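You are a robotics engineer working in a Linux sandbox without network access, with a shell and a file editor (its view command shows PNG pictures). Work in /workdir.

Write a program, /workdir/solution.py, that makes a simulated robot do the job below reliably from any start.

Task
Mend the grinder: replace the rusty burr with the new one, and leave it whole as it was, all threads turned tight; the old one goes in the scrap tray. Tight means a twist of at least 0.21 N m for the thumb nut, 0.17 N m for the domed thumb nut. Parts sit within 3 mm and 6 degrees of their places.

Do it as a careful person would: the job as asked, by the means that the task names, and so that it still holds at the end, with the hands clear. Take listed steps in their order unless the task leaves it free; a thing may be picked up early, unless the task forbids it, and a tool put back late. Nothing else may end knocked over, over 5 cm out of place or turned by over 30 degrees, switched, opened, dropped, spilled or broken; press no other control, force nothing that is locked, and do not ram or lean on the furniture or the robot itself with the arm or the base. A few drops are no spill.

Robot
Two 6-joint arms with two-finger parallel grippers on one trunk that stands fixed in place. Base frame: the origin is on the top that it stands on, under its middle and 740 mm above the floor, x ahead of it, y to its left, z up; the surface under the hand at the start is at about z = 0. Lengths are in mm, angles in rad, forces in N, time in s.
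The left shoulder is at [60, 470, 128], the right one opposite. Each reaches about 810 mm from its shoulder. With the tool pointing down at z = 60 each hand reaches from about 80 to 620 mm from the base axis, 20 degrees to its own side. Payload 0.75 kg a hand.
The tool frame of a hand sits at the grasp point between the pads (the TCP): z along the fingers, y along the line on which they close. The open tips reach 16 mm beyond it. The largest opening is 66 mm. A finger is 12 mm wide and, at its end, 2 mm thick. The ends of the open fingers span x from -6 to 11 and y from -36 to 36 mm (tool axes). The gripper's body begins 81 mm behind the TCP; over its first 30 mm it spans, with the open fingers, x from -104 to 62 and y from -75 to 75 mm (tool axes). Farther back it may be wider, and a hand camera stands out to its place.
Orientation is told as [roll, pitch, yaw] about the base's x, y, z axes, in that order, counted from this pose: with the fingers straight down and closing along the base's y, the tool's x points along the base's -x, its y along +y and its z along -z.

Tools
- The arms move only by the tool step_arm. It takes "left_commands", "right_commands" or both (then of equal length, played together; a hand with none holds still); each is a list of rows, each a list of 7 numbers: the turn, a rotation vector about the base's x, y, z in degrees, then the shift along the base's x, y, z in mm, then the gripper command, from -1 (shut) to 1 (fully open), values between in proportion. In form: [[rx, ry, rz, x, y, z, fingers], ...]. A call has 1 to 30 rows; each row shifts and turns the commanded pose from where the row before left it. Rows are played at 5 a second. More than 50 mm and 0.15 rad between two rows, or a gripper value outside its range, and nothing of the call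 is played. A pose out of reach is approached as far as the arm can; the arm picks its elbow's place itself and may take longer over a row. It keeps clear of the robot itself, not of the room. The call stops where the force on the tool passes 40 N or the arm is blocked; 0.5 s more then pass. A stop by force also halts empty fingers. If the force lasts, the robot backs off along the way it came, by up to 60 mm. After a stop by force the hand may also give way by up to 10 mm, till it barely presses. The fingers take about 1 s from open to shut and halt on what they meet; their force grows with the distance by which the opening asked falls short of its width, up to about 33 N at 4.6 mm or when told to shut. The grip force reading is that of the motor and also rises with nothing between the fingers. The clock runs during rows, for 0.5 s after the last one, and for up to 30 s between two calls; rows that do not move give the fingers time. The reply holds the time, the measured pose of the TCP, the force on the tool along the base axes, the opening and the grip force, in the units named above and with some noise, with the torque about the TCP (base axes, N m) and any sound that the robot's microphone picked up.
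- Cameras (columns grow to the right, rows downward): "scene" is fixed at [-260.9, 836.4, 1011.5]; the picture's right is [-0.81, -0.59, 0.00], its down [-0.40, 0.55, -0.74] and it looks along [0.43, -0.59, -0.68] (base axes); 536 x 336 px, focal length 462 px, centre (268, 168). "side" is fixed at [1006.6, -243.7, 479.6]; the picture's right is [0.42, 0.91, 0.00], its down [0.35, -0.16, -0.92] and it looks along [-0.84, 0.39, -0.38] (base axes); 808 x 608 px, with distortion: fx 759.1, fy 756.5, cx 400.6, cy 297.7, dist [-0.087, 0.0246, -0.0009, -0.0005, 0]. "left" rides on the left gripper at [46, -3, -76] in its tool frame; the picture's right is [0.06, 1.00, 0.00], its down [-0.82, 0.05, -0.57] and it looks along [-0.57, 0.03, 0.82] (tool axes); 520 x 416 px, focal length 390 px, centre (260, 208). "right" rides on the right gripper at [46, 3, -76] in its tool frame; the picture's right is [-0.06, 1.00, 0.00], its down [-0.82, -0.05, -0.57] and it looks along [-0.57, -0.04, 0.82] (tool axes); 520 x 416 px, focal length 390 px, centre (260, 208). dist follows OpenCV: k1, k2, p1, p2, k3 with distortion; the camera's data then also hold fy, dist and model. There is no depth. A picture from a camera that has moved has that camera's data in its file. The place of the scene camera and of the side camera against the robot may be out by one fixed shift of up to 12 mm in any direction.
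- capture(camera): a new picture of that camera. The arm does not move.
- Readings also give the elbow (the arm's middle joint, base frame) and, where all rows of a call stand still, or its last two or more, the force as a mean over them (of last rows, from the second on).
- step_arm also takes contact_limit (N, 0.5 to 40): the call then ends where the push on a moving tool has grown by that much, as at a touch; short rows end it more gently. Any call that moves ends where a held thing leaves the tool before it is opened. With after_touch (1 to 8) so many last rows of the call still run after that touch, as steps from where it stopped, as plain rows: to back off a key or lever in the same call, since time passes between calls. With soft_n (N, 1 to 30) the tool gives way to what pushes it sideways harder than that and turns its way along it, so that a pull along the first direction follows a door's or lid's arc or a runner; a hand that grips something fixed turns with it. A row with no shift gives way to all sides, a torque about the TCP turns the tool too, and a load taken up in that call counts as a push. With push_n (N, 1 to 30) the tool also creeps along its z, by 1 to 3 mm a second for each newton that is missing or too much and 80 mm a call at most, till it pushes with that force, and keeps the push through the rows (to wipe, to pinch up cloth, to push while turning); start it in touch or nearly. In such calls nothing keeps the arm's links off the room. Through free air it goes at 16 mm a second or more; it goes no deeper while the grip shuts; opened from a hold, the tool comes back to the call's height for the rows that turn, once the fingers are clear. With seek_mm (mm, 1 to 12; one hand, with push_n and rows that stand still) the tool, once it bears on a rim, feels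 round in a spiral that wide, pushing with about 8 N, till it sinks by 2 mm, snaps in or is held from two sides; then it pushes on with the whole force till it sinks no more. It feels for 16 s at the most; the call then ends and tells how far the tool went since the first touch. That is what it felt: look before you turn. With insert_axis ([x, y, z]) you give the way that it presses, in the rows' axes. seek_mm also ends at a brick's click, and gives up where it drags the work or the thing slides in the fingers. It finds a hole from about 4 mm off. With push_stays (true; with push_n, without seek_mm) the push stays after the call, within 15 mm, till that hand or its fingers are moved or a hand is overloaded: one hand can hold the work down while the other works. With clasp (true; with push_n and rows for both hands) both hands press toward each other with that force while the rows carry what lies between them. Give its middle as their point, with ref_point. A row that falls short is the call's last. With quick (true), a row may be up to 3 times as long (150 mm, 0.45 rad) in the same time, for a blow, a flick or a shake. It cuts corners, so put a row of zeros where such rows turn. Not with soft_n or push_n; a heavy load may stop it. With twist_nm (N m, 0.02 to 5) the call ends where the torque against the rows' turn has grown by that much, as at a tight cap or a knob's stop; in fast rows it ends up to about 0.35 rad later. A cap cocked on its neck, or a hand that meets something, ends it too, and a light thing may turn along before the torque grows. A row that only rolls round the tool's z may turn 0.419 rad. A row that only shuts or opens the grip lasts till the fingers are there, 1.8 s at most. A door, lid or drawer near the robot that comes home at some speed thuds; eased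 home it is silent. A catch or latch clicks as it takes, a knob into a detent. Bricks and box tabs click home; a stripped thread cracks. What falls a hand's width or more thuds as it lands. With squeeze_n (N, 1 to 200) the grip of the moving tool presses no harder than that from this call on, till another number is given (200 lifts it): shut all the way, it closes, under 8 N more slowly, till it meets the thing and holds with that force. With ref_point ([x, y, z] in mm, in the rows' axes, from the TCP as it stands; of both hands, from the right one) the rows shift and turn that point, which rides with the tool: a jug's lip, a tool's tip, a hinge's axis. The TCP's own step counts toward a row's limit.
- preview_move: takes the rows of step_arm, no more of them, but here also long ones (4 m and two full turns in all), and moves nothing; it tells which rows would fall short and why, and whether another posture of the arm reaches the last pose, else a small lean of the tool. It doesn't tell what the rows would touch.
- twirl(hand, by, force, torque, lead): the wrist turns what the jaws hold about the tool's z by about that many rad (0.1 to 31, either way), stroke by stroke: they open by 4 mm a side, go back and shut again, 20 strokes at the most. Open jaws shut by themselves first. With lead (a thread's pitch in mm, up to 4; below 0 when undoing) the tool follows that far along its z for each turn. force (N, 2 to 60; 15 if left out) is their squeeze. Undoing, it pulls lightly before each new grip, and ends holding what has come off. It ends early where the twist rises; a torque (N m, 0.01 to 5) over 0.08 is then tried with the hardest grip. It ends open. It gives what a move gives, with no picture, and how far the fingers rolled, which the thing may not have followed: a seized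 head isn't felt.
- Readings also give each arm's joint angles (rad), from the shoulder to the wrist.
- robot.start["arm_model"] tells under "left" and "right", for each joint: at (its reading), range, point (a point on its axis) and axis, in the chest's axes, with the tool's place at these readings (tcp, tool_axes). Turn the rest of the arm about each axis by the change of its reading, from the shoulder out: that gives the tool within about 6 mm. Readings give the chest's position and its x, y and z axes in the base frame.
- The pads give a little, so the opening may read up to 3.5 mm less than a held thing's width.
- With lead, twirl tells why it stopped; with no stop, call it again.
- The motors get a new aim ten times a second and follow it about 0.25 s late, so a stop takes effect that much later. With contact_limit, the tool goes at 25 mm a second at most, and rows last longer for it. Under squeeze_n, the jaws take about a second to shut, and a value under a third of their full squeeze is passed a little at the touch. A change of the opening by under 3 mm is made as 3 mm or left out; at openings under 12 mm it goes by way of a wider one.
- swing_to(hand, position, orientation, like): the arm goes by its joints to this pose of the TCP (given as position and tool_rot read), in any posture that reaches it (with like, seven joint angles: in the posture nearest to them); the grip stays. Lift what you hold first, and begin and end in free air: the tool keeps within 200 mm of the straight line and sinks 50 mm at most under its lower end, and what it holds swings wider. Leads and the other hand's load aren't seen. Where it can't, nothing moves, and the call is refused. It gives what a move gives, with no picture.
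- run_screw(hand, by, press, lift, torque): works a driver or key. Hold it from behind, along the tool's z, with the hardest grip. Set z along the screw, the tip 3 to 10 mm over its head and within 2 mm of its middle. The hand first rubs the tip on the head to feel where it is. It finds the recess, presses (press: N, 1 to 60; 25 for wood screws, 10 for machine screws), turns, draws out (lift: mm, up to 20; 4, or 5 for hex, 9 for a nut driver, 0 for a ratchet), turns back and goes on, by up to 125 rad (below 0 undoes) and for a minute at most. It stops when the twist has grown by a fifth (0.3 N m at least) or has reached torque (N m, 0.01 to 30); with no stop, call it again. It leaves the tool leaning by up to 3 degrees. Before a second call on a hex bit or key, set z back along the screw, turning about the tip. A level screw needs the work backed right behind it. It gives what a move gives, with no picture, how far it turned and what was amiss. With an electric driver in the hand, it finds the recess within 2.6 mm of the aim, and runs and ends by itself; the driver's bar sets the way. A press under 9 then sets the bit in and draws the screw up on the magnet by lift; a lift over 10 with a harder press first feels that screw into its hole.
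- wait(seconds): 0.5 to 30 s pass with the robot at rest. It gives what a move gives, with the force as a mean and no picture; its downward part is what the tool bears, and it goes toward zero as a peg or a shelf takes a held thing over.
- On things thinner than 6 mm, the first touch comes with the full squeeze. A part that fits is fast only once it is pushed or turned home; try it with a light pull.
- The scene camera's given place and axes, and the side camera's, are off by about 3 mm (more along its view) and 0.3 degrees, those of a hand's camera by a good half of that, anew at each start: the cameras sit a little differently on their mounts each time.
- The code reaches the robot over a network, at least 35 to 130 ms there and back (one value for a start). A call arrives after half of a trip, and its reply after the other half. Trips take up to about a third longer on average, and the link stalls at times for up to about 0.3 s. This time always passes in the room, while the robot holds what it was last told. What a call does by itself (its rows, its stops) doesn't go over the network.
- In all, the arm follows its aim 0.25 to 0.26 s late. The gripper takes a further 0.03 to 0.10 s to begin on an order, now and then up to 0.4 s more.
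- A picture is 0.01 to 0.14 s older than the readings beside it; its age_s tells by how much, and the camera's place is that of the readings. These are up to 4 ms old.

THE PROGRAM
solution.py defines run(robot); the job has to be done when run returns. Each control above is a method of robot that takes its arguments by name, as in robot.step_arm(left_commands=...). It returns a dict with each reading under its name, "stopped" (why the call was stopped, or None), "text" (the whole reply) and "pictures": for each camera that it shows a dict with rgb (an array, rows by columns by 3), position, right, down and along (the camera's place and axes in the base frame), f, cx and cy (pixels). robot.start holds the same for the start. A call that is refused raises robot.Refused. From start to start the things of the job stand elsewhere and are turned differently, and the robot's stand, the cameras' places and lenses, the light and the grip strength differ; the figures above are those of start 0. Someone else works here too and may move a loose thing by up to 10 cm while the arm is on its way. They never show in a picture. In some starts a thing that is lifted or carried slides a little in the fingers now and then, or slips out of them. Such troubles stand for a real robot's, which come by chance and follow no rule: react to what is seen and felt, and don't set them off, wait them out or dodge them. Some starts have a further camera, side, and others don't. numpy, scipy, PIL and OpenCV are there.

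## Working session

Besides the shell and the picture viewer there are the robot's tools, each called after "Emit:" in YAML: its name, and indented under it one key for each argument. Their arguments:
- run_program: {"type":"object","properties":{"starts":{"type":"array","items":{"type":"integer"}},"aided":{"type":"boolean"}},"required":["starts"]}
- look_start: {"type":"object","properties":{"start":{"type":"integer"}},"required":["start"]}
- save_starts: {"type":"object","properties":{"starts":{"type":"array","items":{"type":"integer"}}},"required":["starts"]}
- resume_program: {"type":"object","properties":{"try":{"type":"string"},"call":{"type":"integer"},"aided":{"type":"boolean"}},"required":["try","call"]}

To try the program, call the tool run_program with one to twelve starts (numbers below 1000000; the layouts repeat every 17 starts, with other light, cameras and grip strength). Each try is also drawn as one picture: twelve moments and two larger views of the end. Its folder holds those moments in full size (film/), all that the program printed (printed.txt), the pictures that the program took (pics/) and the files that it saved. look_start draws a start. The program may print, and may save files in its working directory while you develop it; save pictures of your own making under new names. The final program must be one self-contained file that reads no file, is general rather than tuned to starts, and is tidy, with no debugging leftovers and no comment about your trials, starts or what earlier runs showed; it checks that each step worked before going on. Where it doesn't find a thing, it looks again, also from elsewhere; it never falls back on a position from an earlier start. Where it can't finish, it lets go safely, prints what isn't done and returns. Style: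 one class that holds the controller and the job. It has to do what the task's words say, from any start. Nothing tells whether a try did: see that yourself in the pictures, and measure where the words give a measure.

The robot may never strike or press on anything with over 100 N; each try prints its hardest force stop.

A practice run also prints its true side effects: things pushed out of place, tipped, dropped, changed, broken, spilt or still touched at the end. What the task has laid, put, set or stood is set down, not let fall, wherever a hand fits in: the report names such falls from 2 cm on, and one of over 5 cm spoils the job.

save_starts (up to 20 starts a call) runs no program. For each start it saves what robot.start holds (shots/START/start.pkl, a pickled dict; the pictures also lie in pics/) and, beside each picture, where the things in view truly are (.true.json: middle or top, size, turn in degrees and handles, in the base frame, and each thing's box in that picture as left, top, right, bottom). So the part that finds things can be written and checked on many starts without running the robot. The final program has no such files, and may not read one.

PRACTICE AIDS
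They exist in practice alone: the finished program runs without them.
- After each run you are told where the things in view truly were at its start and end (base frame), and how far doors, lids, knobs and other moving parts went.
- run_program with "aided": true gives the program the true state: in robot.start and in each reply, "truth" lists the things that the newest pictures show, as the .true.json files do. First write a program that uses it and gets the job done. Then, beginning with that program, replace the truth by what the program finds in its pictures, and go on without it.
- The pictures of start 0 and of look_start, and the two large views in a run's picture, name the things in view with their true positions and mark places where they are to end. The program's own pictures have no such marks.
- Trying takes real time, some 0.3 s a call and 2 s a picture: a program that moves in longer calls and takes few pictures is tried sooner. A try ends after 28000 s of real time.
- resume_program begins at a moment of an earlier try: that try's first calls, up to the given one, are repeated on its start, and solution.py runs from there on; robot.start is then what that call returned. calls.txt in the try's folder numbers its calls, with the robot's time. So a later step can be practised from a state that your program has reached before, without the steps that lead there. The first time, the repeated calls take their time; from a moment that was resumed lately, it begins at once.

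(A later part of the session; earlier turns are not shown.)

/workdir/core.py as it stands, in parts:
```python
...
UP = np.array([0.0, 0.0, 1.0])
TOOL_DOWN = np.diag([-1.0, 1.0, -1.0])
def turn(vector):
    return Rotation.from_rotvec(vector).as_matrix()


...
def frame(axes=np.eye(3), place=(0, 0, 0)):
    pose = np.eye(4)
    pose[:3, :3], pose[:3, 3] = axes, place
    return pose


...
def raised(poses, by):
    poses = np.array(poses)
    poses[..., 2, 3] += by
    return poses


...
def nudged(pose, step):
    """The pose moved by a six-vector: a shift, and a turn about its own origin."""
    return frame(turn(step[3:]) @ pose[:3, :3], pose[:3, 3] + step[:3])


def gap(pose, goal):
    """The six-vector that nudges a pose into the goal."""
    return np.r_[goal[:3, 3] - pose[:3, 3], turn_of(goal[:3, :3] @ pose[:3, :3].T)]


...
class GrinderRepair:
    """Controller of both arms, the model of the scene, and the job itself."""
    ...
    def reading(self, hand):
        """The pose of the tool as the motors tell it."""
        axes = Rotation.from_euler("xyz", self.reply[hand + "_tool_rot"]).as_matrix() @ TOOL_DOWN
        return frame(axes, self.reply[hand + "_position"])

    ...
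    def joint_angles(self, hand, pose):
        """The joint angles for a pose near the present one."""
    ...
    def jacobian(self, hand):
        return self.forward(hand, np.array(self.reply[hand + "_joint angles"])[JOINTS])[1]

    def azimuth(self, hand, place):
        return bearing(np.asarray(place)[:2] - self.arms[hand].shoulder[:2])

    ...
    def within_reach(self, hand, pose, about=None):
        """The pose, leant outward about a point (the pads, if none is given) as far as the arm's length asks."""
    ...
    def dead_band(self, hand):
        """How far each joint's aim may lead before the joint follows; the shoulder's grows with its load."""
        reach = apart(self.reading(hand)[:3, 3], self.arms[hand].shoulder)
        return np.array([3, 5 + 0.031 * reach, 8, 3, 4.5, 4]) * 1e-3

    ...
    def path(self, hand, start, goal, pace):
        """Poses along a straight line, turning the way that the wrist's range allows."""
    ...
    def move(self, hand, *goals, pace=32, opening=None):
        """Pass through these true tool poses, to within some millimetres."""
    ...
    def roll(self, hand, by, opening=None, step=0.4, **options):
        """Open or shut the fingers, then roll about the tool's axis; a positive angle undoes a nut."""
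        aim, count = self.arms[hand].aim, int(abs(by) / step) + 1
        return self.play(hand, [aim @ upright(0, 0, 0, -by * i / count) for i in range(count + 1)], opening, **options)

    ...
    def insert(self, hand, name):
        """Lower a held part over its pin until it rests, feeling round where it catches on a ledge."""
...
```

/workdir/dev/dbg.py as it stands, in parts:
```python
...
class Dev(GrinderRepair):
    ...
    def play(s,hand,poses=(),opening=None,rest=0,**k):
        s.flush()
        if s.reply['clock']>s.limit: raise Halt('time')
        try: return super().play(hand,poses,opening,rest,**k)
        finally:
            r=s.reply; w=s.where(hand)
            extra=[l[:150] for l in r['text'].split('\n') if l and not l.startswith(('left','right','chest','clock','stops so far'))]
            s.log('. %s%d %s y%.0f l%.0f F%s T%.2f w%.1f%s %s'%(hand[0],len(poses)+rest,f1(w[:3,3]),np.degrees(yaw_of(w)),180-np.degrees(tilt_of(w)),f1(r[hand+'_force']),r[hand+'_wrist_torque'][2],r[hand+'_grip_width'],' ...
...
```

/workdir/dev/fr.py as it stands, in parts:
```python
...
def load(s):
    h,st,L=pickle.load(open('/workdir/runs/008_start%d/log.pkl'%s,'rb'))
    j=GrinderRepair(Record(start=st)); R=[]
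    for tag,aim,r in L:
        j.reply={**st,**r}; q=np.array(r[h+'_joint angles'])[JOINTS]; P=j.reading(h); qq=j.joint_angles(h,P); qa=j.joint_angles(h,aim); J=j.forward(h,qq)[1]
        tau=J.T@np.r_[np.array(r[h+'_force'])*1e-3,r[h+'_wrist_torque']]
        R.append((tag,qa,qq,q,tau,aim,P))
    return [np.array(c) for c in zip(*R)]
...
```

View /workdir/v/a.png

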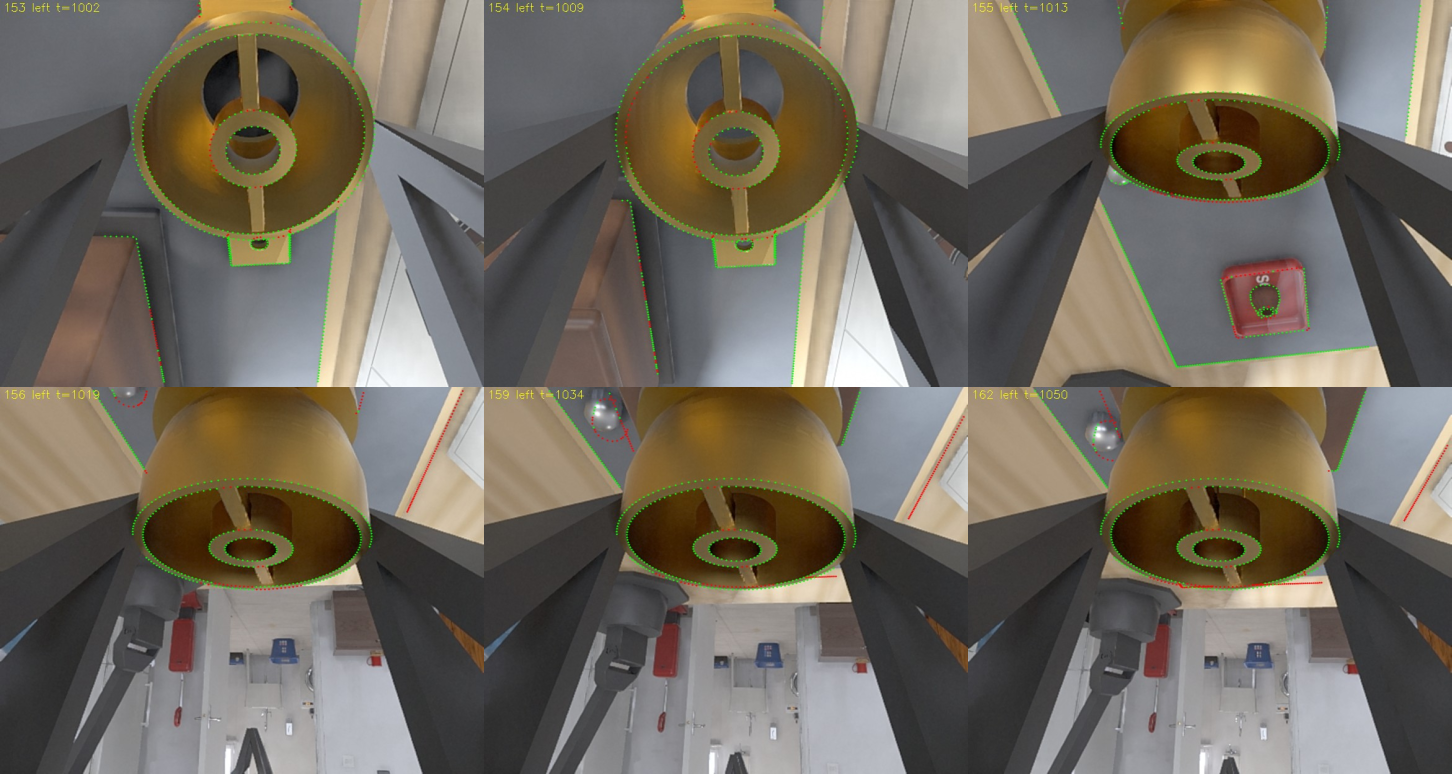

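```bash
cd /workdir && cp solution.py dev/driver_full.py && cat > solution.py <<'E'
import sys; sys.path.insert(0,'/workdir/dev')
from dbg import *
def run(robot):
    j=GrinderRepair(robot); L=[]; rng=np.random.default_rng(1)
    tr={t['name']:t for t in robot.start['truth']}; which={340:5,370:13,354:7,343:2,303:0,397:1}[int(tr['spice grinder body']['centre'][0])]
    h,P={5:('left',(300,380,140)),13:('left',(230,20,180)),7:('left',(230,-40,140)),2:('right',(300,-100,200)),0:('right',(330,-190,70)),1:('left',(200,-50,170))}[which]
    o='left' if h=='right' else 'right'
    def down(x,y,z,yaw): return frame(turn(yaw*UP)@TOOL_DOWN,(x,y,z))
    j.move(o,down(300,-380 if o=='right' else 400,300,0))
    az=j.azimuth(h,P); A=j.arms[h]
    def log(tag): L.append((tag,A.aim.copy(),{k:v for k,v in j.reply.items() if k.startswith(h) or k=='clock'}))
    j.move(h,down(*P[:2],280,az),down(*P,az)); log('start')
    for k in range(6): j.play(h,rest=1); log('rest')
    base=A.aim.copy(); J=j.jacobian(h); band=j.dead_band(h)
    s=min((np.array((1,*s)) for s in product((-1,1),repeat=5)),key=lambda s:np.linalg.norm((J@(s*band))[:3]))
    d=J@(s*band); print(which,s,d[:3],np.degrees(d[3:]))
    def target(): return nudged(base,np.r_[rng.uniform(-4,4,3),rng.uniform(-.008,.008,3)])
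    def wave(k,n,hold=1): return [k*(1-i/n)*(-1)**i for i in range(n) for _ in range(hold)]+[0]
    V={'none':[0,0,0],'1.5x6':wave(1.5,6),'2.5x6':wave(2.5,6),'4x6':wave(4,6),'2.5x12':wave(2.5,12),'4x12':wave(4,12),'1.5x4h':wave(1.5,4,2),'2.5x4h':wave(2.5,4,2),'3x3':wave(3,3)}
    for name,w in V.items():
        for k in range(12):
            t=target(); j.play(h,[nudged(t,a*d) for a in w]); log(name)
    for k in range(4):
        t=target(); j.play(h,[nudged(t,a*d) for a in V['2.5x12']]); log('pre')
        j.play(h,rest=1); log('post')
        j.roll(h,1.5); log('roll'); j.roll(h,-1.5); log('back'); j.play(h,opening=30,rest=1); log('grip'); j.play(h,opening=66,rest=1); log('open')
    for amp in (0,1.5,3):
        t=raised(base,30); j.play(h,[raised(base,15),t]+[nudged(t,a*d) for a in V['2.5x12']]); log('top%s'%amp)
        for k in range(10):
            j.play(h,[nudged(raised(t,-3*k-3*(i+1)/5),a*amp*d) for i,a in enumerate((1,-1,.7,-.4,0))]); log('down%s'%amp)
    pickle.dump((h,robot.start,L),open('log.pkl','wb'))
E
```

```text
(no output)
```

Emit:
run_program:
  starts: [13,7,0,1]
  aided: true

```text
start 13: the program crashed; ended at 72 s after 45 calls; force stops 0; side effects: none; picture: runs/012_start13/film.png
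truly, at the start (base frame, mm): spice grinder body middle [370.0, 167.0, 92.0], turned -99.0 degrees; new burr middle [218.0, 253.0, 25.0], turned 37.0 degrees; grinding ring middle [370.0, 167.0, 100.0], turned -99.0 degrees; grinder hopper middle [370.0, 167.0, 130.0], turned -99.0 degrees; grinder crank middle [335.0, 172.0, 172.0], turned -99.0 degrees; thumb nut middle [380.0, 230.0, 122.0], turned -99.0 degrees; thumb nut middle [360.0, 103.0, 122.0], turned -99.0 degrees; domed thumb nut middle [370.0, 167.0, 176.0], turned -99.0 degrees; rusty burr middle [370.0, 167.0, 103.0], turned -99.0 degrees; sumac scrap top [315.0, -250.0, 16.0], turned -92.0 degrees; grey work board middle [323.0, 0.0, 10.0], turned -92.0 degrees; scrap tray middle [315.0, -250.0, 22.0], turned -92.0 degrees; leaflet middle [605.0, 95.0, 133.0], turned -90.0 degrees
truly, at the end (base frame, mm): spice grinder body middle [370.0, 167.0, 92.0], turned -99.0 degrees; new burr middle [218.0, 253.0, 25.0], turned 37.0 degrees; grinding ring middle [370.0, 167.0, 100.0], turned -99.0 degrees; grinder hopper middle [370.0, 167.0, 130.0], turned -99.0 degrees; grinder crank middle [335.0, 172.0, 172.0], turned -99.0 degrees; thumb nut middle [380.0, 230.0, 122.0], turned -99.0 degrees; thumb nut middle [360.0, 103.0, 122.0], turned -99.0 degrees; domed thumb nut middle [370.0, 167.0, 176.0], turned -99.0 degrees; rusty burr middle [370.0, 167.0, 103.0], turned -99.0 degrees; sumac scrap top [315.0, -250.0, 16.0], turned -92.0 degrees; grey work board middle [323.0, 0.0, 10.0], turned -92.0 degrees; scrap tray middle [315.0, -250.0, 22.0], turned -92.0 degrees; white pastry box right front ear middle [133.0, 2.0, -168.0], turned to -0.0 degrees (shut 90.0, open 0.0); white pastry box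 front wall middle [135.0, 125.0, -168.0], turned to -0.0 degrees (shut 90.0, open 0.0); white pastry box wall top middle [110.0, 125.0, -168.0], turned to -0.0 degrees (shut 90.0, open 0.0); pastry middle [111.0, -117.0, -157.0], turned 155.0 degrees
truly, parts that move: white pastry box right front ear turns from 90 (shut) to 0 (open) degrees: -0 at the start, -0 to -0 on the way, -0 at the end; white pastry box front wall turns from 90 (shut) to 0 (open) degrees: -0 at the start, -0 to -0 on the way, -0 at the end; white pastry box wall top turns from 90 (shut) to 0 (open) degrees: -0 at the start, -0 to -0 on the way, -0 at the end
13 [ 1 -1  1 -1 -1  1] [-1.33  1.1   7.28] [-0.82 -0.5   0.06]
Traceback (most recent call last):
  File "solution.py", line 22, in run
    t=target(); j.play(h,[nudged(t,a*d) for a in w]); log(name)
                ~~~~~~^^^^^^^^^^^^^^^^^^^^^^^^^^^^^^
  File "/workdir/core.py", line 587, in play
    self.reply = self.robot.step_arm(**{hand + "_commands": rows}, **options)
                 ~~~~~~~~~~~~~~~~~~~^^^^^^^^^^^^^^^^^^^^^^^^^^^^^^^^^^^^^^^^^
Refused: row 2 steps farther than a row can; nothing moved

start 7: the program crashed; ended at 5 s after 2 calls; force stops 0; side effects: none; picture: runs/012_start7/film.png
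truly, at the start (base frame, mm): spice grinder body middle [354.0, 105.0, 92.0], turned -80.0 degrees; new burr middle [213.0, 138.0, 25.0], turned -26.0 degrees; grinding ring middle [354.0, 105.0, 100.0], turned -80.0 degrees; grinder hopper middle [354.0, 105.0, 130.0], turned -80.0 degrees; grinder crank middle [320.0, 99.0, 172.0], turned -80.0 degrees; thumb nut middle [344.0, 168.0, 122.0], turned -80.0 degrees; thumb nut middle [365.0, 42.0, 122.0], turned -80.0 degrees; domed thumb nut middle [354.0, 105.0, 176.0], turned -80.0 degrees; rusty burr middle [354.0, 105.0, 103.0], turned -80.0 degrees; sumac scrap top [312.0, -249.0, 16.0], turned -90.0 degrees; grey work board middle [312.0, 1.0, 10.0], turned -90.0 degrees; scrap tray middle [312.0, -249.0, 22.0], turned -90.0 degrees; leaflet middle [583.0, 32.0, 133.0], turned -90.0 degrees; red t-shirt middle [360.0, 508.0, 38.0], its own corners (two of the hem, then the upper outer ends) [[361.0, 434.0, 1.0], [347.0, 507.0, 1.0], [454.0, 561.0, 1.0], [276.0, 458.0, 1.0]], the middle of its top edge [370.0, 587.0, 7.0], 19% lying open
truly, at the end (base frame, mm): spice grinder body middle [354.0, 105.0, 92.0], turned -80.0 degrees; new burr middle [213.0, 138.0, 25.0], turned -26.0 degrees; grinding ring middle [354.0, 105.0, 100.0], turned -80.0 degrees; grinder hopper middle [354.0, 105.0, 130.0], turned -80.0 degrees; grinder crank middle [320.0, 99.0, 172.0], turned -80.0 degrees; thumb nut middle [344.0, 168.0, 122.0], turned -80.0 degrees; thumb nut middle [365.0, 42.0, 122.0], turned -80.0 degrees; domed thumb nut middle [354.0, 105.0, 176.0], turned -80.0 degrees; rusty burr middle [354.0, 105.0, 103.0], turned -80.0 degrees; sumac scrap top [312.0, -249.0, 16.0], turned -90.0 degrees; grey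 work board middle [312.0, 1.0, 10.0], turned -90.0 degrees; scrap tray middle [312.0, -249.0, 22.0], turned -90.0 degrees; leaflet middle [583.0, 32.0, 133.0], turned -90.0 degrees
Traceback (most recent call last):
  File "solution.py", line 12, in run
    j.move(h,down(*P[:2],280,az),down(*P,az)); log('start')
    ~~~~~~^^^^^^^^^^^^^^^^^^^^^^^^^^^^^^^^^^^
  File "/workdir/core.py", line 614, in move
    self.play(hand, poses[1:], opening)
    ~~~~~~~~~^^^^^^^^^^^^^^^^^^^^^^^^^^
  File "/workdir/core.py", line 593, in play
    raise Setback(stop)
core.Setback: left hand out of reach, approached as far as the arm can

start 0: the program ran to its end; ended at 350 s after 173 calls; force stops 0; side effects: none; picture: runs/012_start0/film.png
truly, at the start (base frame, mm): spice grinder body middle [303.0, -10.0, 92.0], turned -91.0 degrees; new burr middle [251.0, 347.0, 25.0], turned -138.0 degrees; grinding ring middle [303.0, -10.0, 100.0], turned -91.0 degrees; grinder hopper middle [303.0, -10.0, 130.0], turned -91.0 degrees; grinder crank middle [268.0, -10.0, 172.0], turned -91.0 degrees; thumb nut middle [304.0, 54.0, 122.0], turned -91.0 degrees; thumb nut middle [302.0, -74.0, 122.0], turned -91.0 degrees; domed thumb nut middle [303.0, -10.0, 176.0], turned -89.0 degrees; rusty burr middle [303.0, -10.0, 103.0], turned -91.0 degrees; sumac scrap top [336.0, -187.0, 16.0], turned -89.0 degrees; scrap tray middle [336.0, -187.0, 22.0], turned -89.0 degrees; red t-shirt middle [361.0, 608.0, 38.0], its own corners (two of the hem, then the upper outer ends) [[361.0, 534.0, 1.0], [347.0, 607.0, 1.0], [454.0, 661.0, 1.0], [276.0, 558.0, 1.0]], the middle of its top edge [370.0, 687.0, 7.0], 19% lying open; grey work board middle [331.0, 63.0, 10.0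], turned -89.0 degrees
truly, at the end (base frame, mm): spice grinder body middle [303.0, -10.0, 92.0], turned -91.0 degrees; new burr middle [251.0, 347.0, 25.0], turned -138.0 degrees; grinding ring middle [303.0, -10.0, 100.0], turned -91.0 degrees; grinder hopper middle [303.0, -10.0, 130.0], turned -91.0 degrees; grinder crank middle [268.0, -10.0, 172.0], turned -91.0 degrees; thumb nut middle [304.0, 54.0, 122.0], turned -91.0 degrees; thumb nut middle [302.0, -74.0, 122.0], turned -91.0 degrees; domed thumb nut middle [303.0, -10.0, 176.0], turned -89.0 degrees; sumac scrap top [336.0, -187.0, 16.0], turned -89.0 degrees; scrap tray middle [336.0, -187.0, 22.0], turned -89.0 degrees; grey work board middle [331.0, 63.0, 10.0], turned -89.0 degrees; red t-shirt middle [361.0, 608.0, 38.0], its own corners (two of the hem, then the upper outer ends) [[361.0, 534.0, 1.0], [347.0, 607.0, 1.0], [454.0, 661.0, 1.0], [276.0, 558.0, 1.0]], the middle of its top edge [370.0, 687.0, 7.0], 19% lying open; leaflet middle [605.0, 95.0, 133.0], turned -90.0 degrees
0 [ 1 -1  1 -1 -1  1] [-1.08 -0.21  4.43] [ 0.45 -0.65  0.02]

start 1: the program crashed; ended at 5 s after 2 calls; force stops 0; side effects: none; picture: runs/012_start1/film.png
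truly, at the start (base frame, mm): spice grinder body middle [397.0, 36.0, 92.0], turned -82.0 degrees; new burr middle [211.0, 161.0, 25.0], turned 47.0 degrees; grinding ring middle [397.0, 36.0, 100.0], turned -82.0 degrees; grinder hopper middle [397.0, 36.0, 130.0], turned -82.0 degrees; grinder crank middle [362.0, 31.0, 172.0], turned -82.0 degrees; thumb nut middle [389.0, 99.0, 122.0], turned -82.0 degrees; thumb nut middle [405.0, -28.0, 122.0], turned -82.0 degrees; domed thumb nut middle [397.0, 36.0, 176.0], turned -82.0 degrees; rusty burr middle [397.0, 36.0, 103.0], turned -82.0 degrees; sumac scrap top [335.0, -170.0, 16.0], turned -90.0 degrees; scrap tray middle [335.0, -170.0, 22.0], turned -90.0 degrees; grey work board middle [335.0, 80.0, 10.0], turned -90.0 degrees; leaflet middle [605.0, 95.0, 133.0], turned -90.0 degrees
truly, at the end (base frame, mm): spice grinder body middle [397.0, 36.0, 92.0], turned -82.0 degrees; new burr middle [211.0, 161.0, 25.0], turned 47.0 degrees; grinding ring middle [397.0, 36.0, 100.0], turned -82.0 degrees; grinder hopper middle [397.0, 36.0, 130.0], turned -82.0 degrees; grinder crank middle [362.0, 31.0, 172.0], turned -82.0 degrees; thumb nut middle [389.0, 99.0, 122.0], turned -82.0 degrees; thumb nut middle [405.0, -28.0, 122.0], turned -82.0 degrees; domed thumb nut middle [397.0, 36.0, 176.0], turned -82.0 degrees; rusty burr middle [397.0, 36.0, 103.0], turned -82.0 degrees; sumac scrap top [335.0, -170.0, 16.0], turned -90.0 degrees; grey work board middle [335.0, 80.0, 10.0], turned -90.0 degrees; scrap tray middle [335.0, -170.0, 22.0], turned -90.0 degrees; leaflet middle [605.0, 95.0, 133.0], turned -90.0 degrees
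Traceback (most recent call last):
  File "solution.py", line 12, in run
    j.move(h,down(*P[:2],280,az),down(*P,az)); log('start')
    ~~~~~~^^^^^^^^^^^^^^^^^^^^^^^^^^^^^^^^^^^
  File "/workdir/core.py", line 614, in move
    self.play(hand, poses[1:], opening)
    ~~~~~~~~~^^^^^^^^^^^^^^^^^^^^^^^^^^
  File "/workdir/core.py", line 593, in play
    raise Setback(stop)
core.Setback: left hand out of reach, approached as far as the arm can
```

```bash
cd /workdir && cat > /tmp/a.py <<'E'
import sys; sys.path.insert(0,'/workdir/dev')
from dbg import *
np.set_printoptions(precision=1,suppress=True,linewidth=220)
h,st,L=pickle.load(open(sys.argv[1]+'/log.pkl','rb'))
j=GrinderRepair(Record(start=st))
D={}
for tag,aim,r in L:
    j.reply=dict(st,**r); az=j.azimuth(h,aim[:3,3]); R=turn(az*UP)
    e=(gap(aim,j.reading(h)).reshape(2,3)@R).ravel()*np.r_[1,1,1,57.3,57.3,57.3]
    dq=(j.joint_angles(h,j.reading(h))-j.joint_angles(h,aim))*1e3
    D.setdefault(tag,[]).append(np.r_[e,dq,np.array(r[h+'_force'])@R])
for k,v in D.items():
    v=np.array(v); print('%-8s'%k,len(v),'mean',v[:,:6].mean(0),'sd',v[:,:6].std(0),'dq',v[:,6:12].mean(0),v[:,6:12].std(0),'F',v[:,12:].mean(0),v[:,12:].std(0))
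E
python3 /tmp/a.py runs/012_start0
```

```text
start    1 mean [-2.   0.6  1.   0.4  0.1 -0.1] sd [0. 0. 0. 0. 0. 0.] dq [-2.1 -6.7  5.9  7.9  1.8 -3.1] [0. 0. 0. 0. 0. 0.] F [2.3 0.6 4. ] [0. 0. 0.]
rest     6 mean [-3.2  0.3 -1.4  0.4  0.1 -0.1] sd [0.2 0.1 0.3 0.  0.1 0. ] dq [-2.8 -5.8 13.6  7.9 -5.3 -3.8] [0.2 0.5 0.8 0.  0.6 0.2] F [1.4 0.3 3.9] [0.8 0.4 0.4]
none     12 mean [-4.8 -0.5 -6.9  0.4  1.1  0.1] sd [1.6 1.  2.7 0.1 0.5 0.1] dq [-4.8  7.8 14.6  7.8 -2.3 -9.6] [3.3 8.9 5.7 3.  3.9 4.9] F [2.3 0.2 0.3] [6.2 0.6 1.3]
1.5x6    12 mean [-4.8 -0.5 -6.7  0.4  1.1  0. ] sd [1.1 0.4 1.4 0.1 0.2 0.1] dq [-4.7  6.4 15.6  7.5 -3.5 -8.8] [0.8 4.7 3.9 1.3 1.4 2.6] F [-1.3  0.2 -0.7] [6.2 0.6 1.8]
2.5x6    12 mean [-5.4 -0.3 -7.5  0.3  1.2  0.1] sd [0.7 0.4 0.4 0.1 0.2 0.2] dq [-3.5  8.2 16.2  5.8 -2.7 -7.4] [0.8 1.  2.1 1.9 2.2 3.2] F [-4.  -0.2 -1.5] [3.3 0.8 1.2]
4x6      12 mean [-4.9  0.6 -8.2  0.4  1.3  0.2] sd [0.4 0.5 0.3 0.1 0.1 0.1] dq [-2.1 11.  14.7  7.9 -3.3 -9.6] [0.7 1.3 1.9 2.2 1.7 2.3] F [-0.5 -0.1 -0.7] [3.6 0.6 1.4]
2.5x12   12 mean [-4.  -0.8 -8.7  0.5  1.2  0.1] sd [0.7 0.9 0.8 0.1 0.1 0.1] dq [ -6.1  13.6  12.7   9.1  -5.  -12. ] [2.5 3.3 2.3 1.8 1.8 3.5] F [-0.6 -0.  -0.4] [2.1 0.4 1. ]
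4x12     12 mean [ -2.6  -2.  -11.3   0.5   1.4   0. ] sd [0.5 0.4 0.5 0.1 0.1 0.1] dq [ -9.9  23.1   8.9  10.1  -8.1 -14.6] [1.1 1.2 1.6 1.5 2.1 1.9] F [ 0.4  0.1 -1. ] [1.1 0.4 0.8]
1.5x4h   12 mean [ -2.5  -2.2 -11.5   0.5   1.4  -0.1] sd [0.5 0.4 0.5 0.  0.1 0.1] dq [ -9.9  24.7   7.1   9.3  -6.5 -12.5] [0.8 1.3 1.6 0.9 1.8 2. ] F [-0.5 -0.2 -1.3] [2.1 0.7 0.8]
2.5x4h   12 mean [-3.  -1.8 -9.5  0.5  1.5 -0.1] sd [0.7 0.5 0.4 0.1 0.1 0.1] dq [ -9.   20.2   6.1   9.6  -0.8 -11.6] [1.4 1.9 2.1 1.8 2.4 2.5] F [-4.   0.2 -1.6] [1.8 0.5 0.9]
3x3      12 mean [-3.1 -1.5 -8.6  0.4  1.4 -0.1] sd [0.8 0.4 0.5 0.1 0.1 0.1] dq [-7.7 17.7  6.5  8.7 -0.1 -9.2] [0.8 2.  3.1 2.2 1.8 3.1] F [-1.7  0.6 -0.7] [3.4 0.7 1.2]
pre      4 mean [-1.8 -2.  -9.4  0.5  1.4 -0.1] sd [0.3 0.5 0.5 0.  0.1 0. ] dq [ -9.8  22.7   1.8  10.1   0.  -13. ] [1.1 2.  1.3 0.9 0.8 1.2] F [-0.9  0.1 -0.2] [2.8 0.6 1.6]
post     4 mean [-1.8 -2.  -9.4  0.5  1.4 -0.1] sd [0.3 0.5 0.5 0.  0.1 0. ] dq [ -9.8  22.8   1.8  10.1   0.1 -13. ] [0.9 1.9 1.5 0.9 0.9 1. ] F [-0.9 -0.4 -0.7] [2.3 0.5 0.9]
roll     4 mean [-2.8 -3.  -9.  -0.1  1.7 -0.9] sd [0.2 0.5 0.5 0.1 0.2 0.2] dq [-6.6 22.2  1.3 -2.4  6.1 10.3] [1.7 2.8 2.3 1.6 2.3 4.7] F [-4.9 -0.5 -1.4] [2.7 0.6 0.7]
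back     4 mean [-1.6 -1.5 -8.9  0.3  1.4  0.6] sd [0.6 0.5 0.5 0.1 0.  0.2] dq [ -6.7  22.3   0.5   6.4   1.5 -20.2] [1.8 2.3 1.8 2.1 1.2 2. ] F [1.9 0.  0.7] [2.8 0.5 0.7]
grip     4 mean [-1.6 -1.4 -8.9  0.5  1.4 -0. ] sd [0.6 0.6 0.5 0.1 0.1 0.1] dq [ -7.9  22.4   0.3   9.2   1.9 -11.9] [1.2 2.2 1.5 1.2 1.4 3. ] F [-2.4  0.3 -0.5] [2.8 0.6 1.1]
open     4 mean [-1.4 -1.5 -8.8  0.5  1.3 -0.1] sd [0.4 0.4 0.6 0.1 0.1 0.1] dq [-8.  22.1  0.5  9.3  0.5 -9.6] [0.8 1.7 0.8 1.1 1.5 2.8] F [ 0.1  0.4 -0.8] [3.1 0.7 0.9]
top0     1 mean [ -1.5  -2.7 -10.6   0.5   1.4  -0.1] sd [0. 0. 0. 0. 0. 0.] dq [-11.5  23.5   5.1   9.6  -3.5 -12.5] [0. 0. 0. 0. 0. 0.] F [ 1.6  0.1 -0.5] [0. 0. 0.]
down0    10 mean [ 0.9 -2.8 -3.6  0.4  0.6 -0.1] sd [0.5 0.2 1.5 0.  0.2 0. ] dq [-10.9  13.8  -6.6   8.    3.7 -11.6] [0.4 2.7 2.1 0.6 1.5 0.3] F [ 2.1 -0.4  3.8] [0.7 0.5 1. ]
top1.5   1 mean [ -0.8  -2.1 -10.9   0.5   1.4  -0.3] sd [0. 0. 0. 0. 0. 0.] dq [-10.1  26.    2.7   9.7  -3.6  -9.1] [0. 0. 0. 0. 0. 0.] F [ 1.7 -0.  -1. ] [0. 0. 0.]
down1.5  10 mean [ 0.9 -2.8 -5.8  0.5  0.9 -0.1] sd [0.5 0.4 1.  0.1 0.1 0.1] dq [-11.2  20.4  -7.7   8.9   4.  -12.5] [0.9 1.  2.6 1.5 2.5 2.4] F [-0.7 -0.2  1.6] [2.6 0.7 0.7]
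top3     1 mean [-0.8 -2.6 -9.7  0.6  1.5 -0.1] sd [0. 0. 0. 0. 0. 0.] dq [-12.2  25.8  -1.3  11.7   2.6 -13.9] [0. 0. 0. 0. 0. 0.] F [-4.1 -0.2 -3.3] [0. 0. 0.]
down3    10 mean [ 0.8 -2.9 -9.3  0.4  1.5 -0.2] sd [0.4 0.4 0.4 0.1 0.1 0.1] dq [-11.3  30.7  -9.7   8.3   5.2 -11.6] [1.  1.  1.8 1.4 2.2 2. ] F [3.3 0.2 1. ] [1.9 0.5 0.9]
```

```bash
cd /workdir && cat > solution.py <<'E'
import sys; sys.path.insert(0,'/workdir/dev')
from dbg import *
def run(robot):
    j=GrinderRepair(robot); L=[]; rng=np.random.default_rng(1)
    tr={t['name']:t for t in robot.start['truth']}; which={340:5,370:13,354:7,343:2,303:0,397:1}[int(tr['spice grinder body']['centre'][0])]
    h,P={13:('left',(250,-20,150)),7:('left',(240,-20,190)),2:('right',(330,-60,130)),0:('left',(350,190,60))}[which]
    o='left' if h=='right' else 'right'
    def down(x,y,z,yaw): return frame(turn(yaw*UP)@TOOL_DOWN,(x,y,z))
    j.move(o,down(300,-380 if o=='right' else 400,300,0))
    az=j.azimuth(h,P); A=j.arms[h]
    def log(tag): L.append((tag,A.aim.copy(),{k:v for k,v in j.reply.items() if k.startswith(h) or k=='clock'})); pickle.dump((h,robot.start,L),open('log.pkl','wb'))
    j.move(h,j.within_reach(h,down(*P[:2],250,az)),j.within_reach(h,down(*P,az))); log('start')
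    base=A.aim.copy(); J=j.jacobian(h); band=j.dead_band(h)
    s=np.array([1,-1,1,-1,-1,0]); d=J@(s*band); print(which,d[:3],np.degrees(d[3:]))
    def target(): return nudged(base,np.r_[rng.uniform(-4,4,3),rng.uniform(-.008,.008,3)])
    V={'a':[3,-2,1,0],'b':[2.8,-2.8,2.1,-1.4,.7,0],'c':[2,-2,1.7,-1.3,.8,0],'d':[1.5,1.5,-1.1,-1.1,.7,.7,0],'e':[1.2,-2.4,2.2,-1.9,1.6,-1.2,0]}
    for name,w in V.items():
        for k in range(12):
            t=target(); j.play(h,[t]+[nudged(t,a*d) for a in w]); log(name)
    for k in (1.5,2,2.5,3):
        for sg in (1,-1):
            j.play(h,[base]+[nudged(base,a*d) for a in V['b']]); log('pre%s'%(k*sg))
            j.play(h,[nudged(base,sg*k*d),base]); log('pulse%s'%(k*sg))
    if which in (0,2):
        w=V['b']; t=base.copy(); j.play(h,opening=0,rest=1,squeeze_n=10)
        t[2,3]=12+17+8+14; j.play(h,j.path(h,A.aim,t,15)+[nudged(t,a*d) for a in w]); log('top')
        for k in range(11):
            t=raised(t,-2.5); j.play(h,[nudged(t,a*d) for a in w]); log('down%d'%k)
        j.play(h,[raised(t,30)])
E
```

```text
(no output)
```

Emit:
run_program:
  starts: [13,2,0]
  aided: true

```text
start 13: the program ran to its end; ended at 150 s after 78 calls; force stops 0; side effects: none; picture: runs/013_start13/film.png
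truly, at the start (base frame, mm): spice grinder body middle [370.0, 167.0, 92.0], turned -99.0 degrees; new burr middle [218.0, 253.0, 25.0], turned 37.0 degrees; grinding ring middle [370.0, 167.0, 100.0], turned -99.0 degrees; grinder hopper middle [370.0, 167.0, 130.0], turned -99.0 degrees; grinder crank middle [335.0, 172.0, 172.0], turned -99.0 degrees; thumb nut middle [380.0, 230.0, 122.0], turned -99.0 degrees; thumb nut middle [360.0, 103.0, 122.0], turned -99.0 degrees; domed thumb nut middle [370.0, 167.0, 176.0], turned -99.0 degrees; rusty burr middle [370.0, 167.0, 103.0], turned -99.0 degrees; sumac scrap top [315.0, -250.0, 16.0], turned -92.0 degrees; grey work board middle [323.0, 0.0, 10.0], turned -92.0 degrees; scrap tray middle [315.0, -250.0, 22.0], turned -92.0 degrees; leaflet middle [605.0, 95.0, 133.0], turned -90.0 degrees
truly, at the end (base frame, mm): spice grinder body middle [370.0, 167.0, 92.0], turned -99.0 degrees; new burr middle [218.0, 253.0, 25.0], turned 37.0 degrees; grinding ring middle [370.0, 167.0, 100.0], turned -99.0 degrees; grinder hopper middle [370.0, 167.0, 130.0], turned -99.0 degrees; grinder crank middle [335.0, 172.0, 172.0], turned -99.0 degrees; thumb nut middle [380.0, 230.0, 122.0], turned -99.0 degrees; thumb nut middle [360.0, 103.0, 122.0], turned -99.0 degrees; domed thumb nut middle [370.0, 167.0, 176.0], turned -99.0 degrees; rusty burr middle [370.0, 167.0, 103.0], turned -99.0 degrees; sumac scrap top [315.0, -250.0, 16.0], turned -92.0 degrees; grey work board middle [323.0, 0.0, 10.0], turned -92.0 degrees; scrap tray middle [315.0, -250.0, 22.0], turned -92.0 degrees; white pastry box right front ear middle [133.0, 2.0, -168.0], turned to -0.0 degrees (shut 90.0, open 0.0); pastry middle [111.0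, -117.0, -157.0], turned 155.0 degrees; white pastry box front wall middle [135.0, 125.0, -168.0], turned to -0.0 degrees (shut 90.0, open 0.0); baking sheet middle [150.0, -195.0, -166.0], turned -90.0 degrees
truly, parts that move: white pastry box right front ear turns from 90 (shut) to 0 (open) degrees: -0 at the start, -0 to -0 on the way, -0 at the end; white pastry box front wall turns from 90 (shut) to 0 (open) degrees: -0 at the start, -0 to -0 on the way, -0 at the end; white pastry box wall top turns from 90 (shut) to 0 (open) degrees: -0 at the start, -0 to -0 on the way, -0 at the end
13 [-1.33  0.7   8.81] [-0.89 -0.53 -0.16]

start 2: the program ran to its end; ended at 180 s after 92 calls; force stops 0; side effects: none; picture: runs/013_start2/film.png
truly, at the start (base frame, mm): spice grinder body middle [343.0, 104.0, 92.0], turned -133.0 degrees; new burr middle [280.0, 281.0, 25.0], turned -171.0 degrees; grinding ring middle [343.0, 104.0, 100.0], turned -133.0 degrees; grinder hopper middle [343.0, 104.0, 130.0], turned -133.0 degrees; grinder crank middle [317.0, 128.0, 172.0], turned -133.0 degrees; thumb nut middle [387.0, 151.0, 122.0], turned -133.0 degrees; thumb nut middle [299.0, 57.0, 122.0], turned -133.0 degrees; domed thumb nut middle [343.0, 104.0, 176.0], turned -133.0 degrees; rusty burr middle [343.0, 104.0, 103.0], turned -133.0 degrees; sumac scrap top [313.0, -191.0, 16.0], turned -92.0 degrees; grey work board middle [321.0, 59.0, 10.0], turned -92.0 degrees; leaflet middle [605.0, 45.0, 133.0], turned -90.0 degrees; scrap tray middle [313.0, -191.0, 22.0], turned -92.0 degrees
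truly, at the end (base frame, mm): spice grinder body middle [343.0, 104.0, 92.0], turned -133.0 degrees; new burr middle [280.0, 281.0, 25.0], turned -171.0 degrees; grinding ring middle [343.0, 104.0, 100.0], turned -133.0 degrees; grinder hopper middle [343.0, 104.0, 130.0], turned -133.0 degrees; grinder crank middle [317.0, 128.0, 172.0], turned -133.0 degrees; thumb nut middle [387.0, 151.0, 122.0], turned -133.0 degrees; thumb nut middle [299.0, 58.0, 122.0], turned -133.0 degrees; domed thumb nut middle [343.0, 104.0, 176.0], turned -133.0 degrees; rusty burr middle [343.0, 104.0, 103.0], turned -133.0 degrees; sumac scrap top [313.0, -191.0, 16.0], turned -92.0 degrees; grey work board middle [321.0, 59.0, 10.0], turned -92.0 degrees; scrap tray middle [313.0, -191.0, 22.0], turned -92.0 degrees; leaflet middle [605.0, 45.0, 133.0], turned -90.0 degrees; red t-shirt middle [360.0, 558.0, 38.0], its own corners (two of the hem, then the upper outer ends) [[361.0, 484.0, 1.0], [347.0, 557.0, 1.0], [454.0, 611.0, 1.0], [276.0, 508.0, 1.0]], the middle of its top edge [370.0, 637.0, 7.0], 19% lying open
2 [-1.2  -0.22  7.61] [ 0.71 -0.67  0.2 ]

start 0: the program crashed; ended at 179 s after 91 calls; force stops 1, the hardest at 42 N; side effects: none; picture: runs/013_start0/film.png
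truly, at the start (base frame, mm): spice grinder body middle [303.0, -10.0, 92.0], turned -91.0 degrees; new burr middle [251.0, 347.0, 25.0], turned -138.0 degrees; grinding ring middle [303.0, -10.0, 100.0], turned -91.0 degrees; grinder hopper middle [303.0, -10.0, 130.0], turned -91.0 degrees; grinder crank middle [268.0, -10.0, 172.0], turned -91.0 degrees; thumb nut middle [304.0, 54.0, 122.0], turned -91.0 degrees; thumb nut middle [302.0, -74.0, 122.0], turned -91.0 degrees; domed thumb nut middle [303.0, -10.0, 176.0], turned -89.0 degrees; rusty burr middle [303.0, -10.0, 103.0], turned -91.0 degrees; sumac scrap top [336.0, -187.0, 16.0], turned -89.0 degrees; scrap tray middle [336.0, -187.0, 22.0], turned -89.0 degrees; red t-shirt middle [361.0, 608.0, 38.0], its own corners (two of the hem, then the upper outer ends) [[361.0, 534.0, 1.0], [347.0, 607.0, 1.0], [454.0, 661.0, 1.0], [276.0, 558.0, 1.0]], the middle of its top edge [370.0, 687.0, 7.0], 19% lying open; grey work board middle [331.0, 63.0, 10.0], turned -89.0 degrees
truly, at the end (base frame, mm): spice grinder body middle [303.0, -10.0, 92.0], turned -91.0 degrees; new burr middle [251.0, 347.0, 25.0], turned -138.0 degrees; grinding ring middle [303.0, -10.0, 100.0], turned -91.0 degrees; grinder hopper middle [303.0, -10.0, 130.0], turned -91.0 degrees; grinder crank middle [268.0, -10.0, 172.0], turned -91.0 degrees; thumb nut middle [304.0, 54.0, 122.0], turned -91.0 degrees; thumb nut middle [302.0, -74.0, 122.0], turned -91.0 degrees; domed thumb nut middle [303.0, -10.0, 176.0], turned -89.0 degrees; sumac scrap top [336.0, -187.0, 16.0], turned -89.0 degrees; grey work board middle [331.0, 63.0, 10.0], turned -89.0 degrees; leaflet middle [605.0, 95.0, 133.0], turned -90.0 degrees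; scrap tray middle [336.0, -187.0, 22.0], turned -89.0 degrees; red t-shirt middle [361.0, 608.0, 38.0], its own corners (two of the hem, then the upper outer ends) [[361.0, 534.0, 1.0], [347.0, 607.0, 1.0], [454.0, 661.0, 1.0], [276.0, 558.0, 1.0]], the middle of its top edge [370.0, 687.0, 7.0], 19% lying open
0 [-0.98 -0.01  4.94] [-0.45 -0.68 -0.25]
Traceback (most recent call last):
  File "solution.py", line 28, in run
    t=raised(t,-2.5); j.play(h,[nudged(t,a*d) for a in w]); log('down%d'%k)
                      ~~~~~~^^^^^^^^^^^^^^^^^^^^^^^^^^^^^^
  File "/workdir/core.py", line 593, in play
    raise Setback(stop)
core.Setback: stopped in row 4 (left hand): the force on the tool passed its limit at 42 N (the readings are from after the stop); the commanded pose is now the measured one
```

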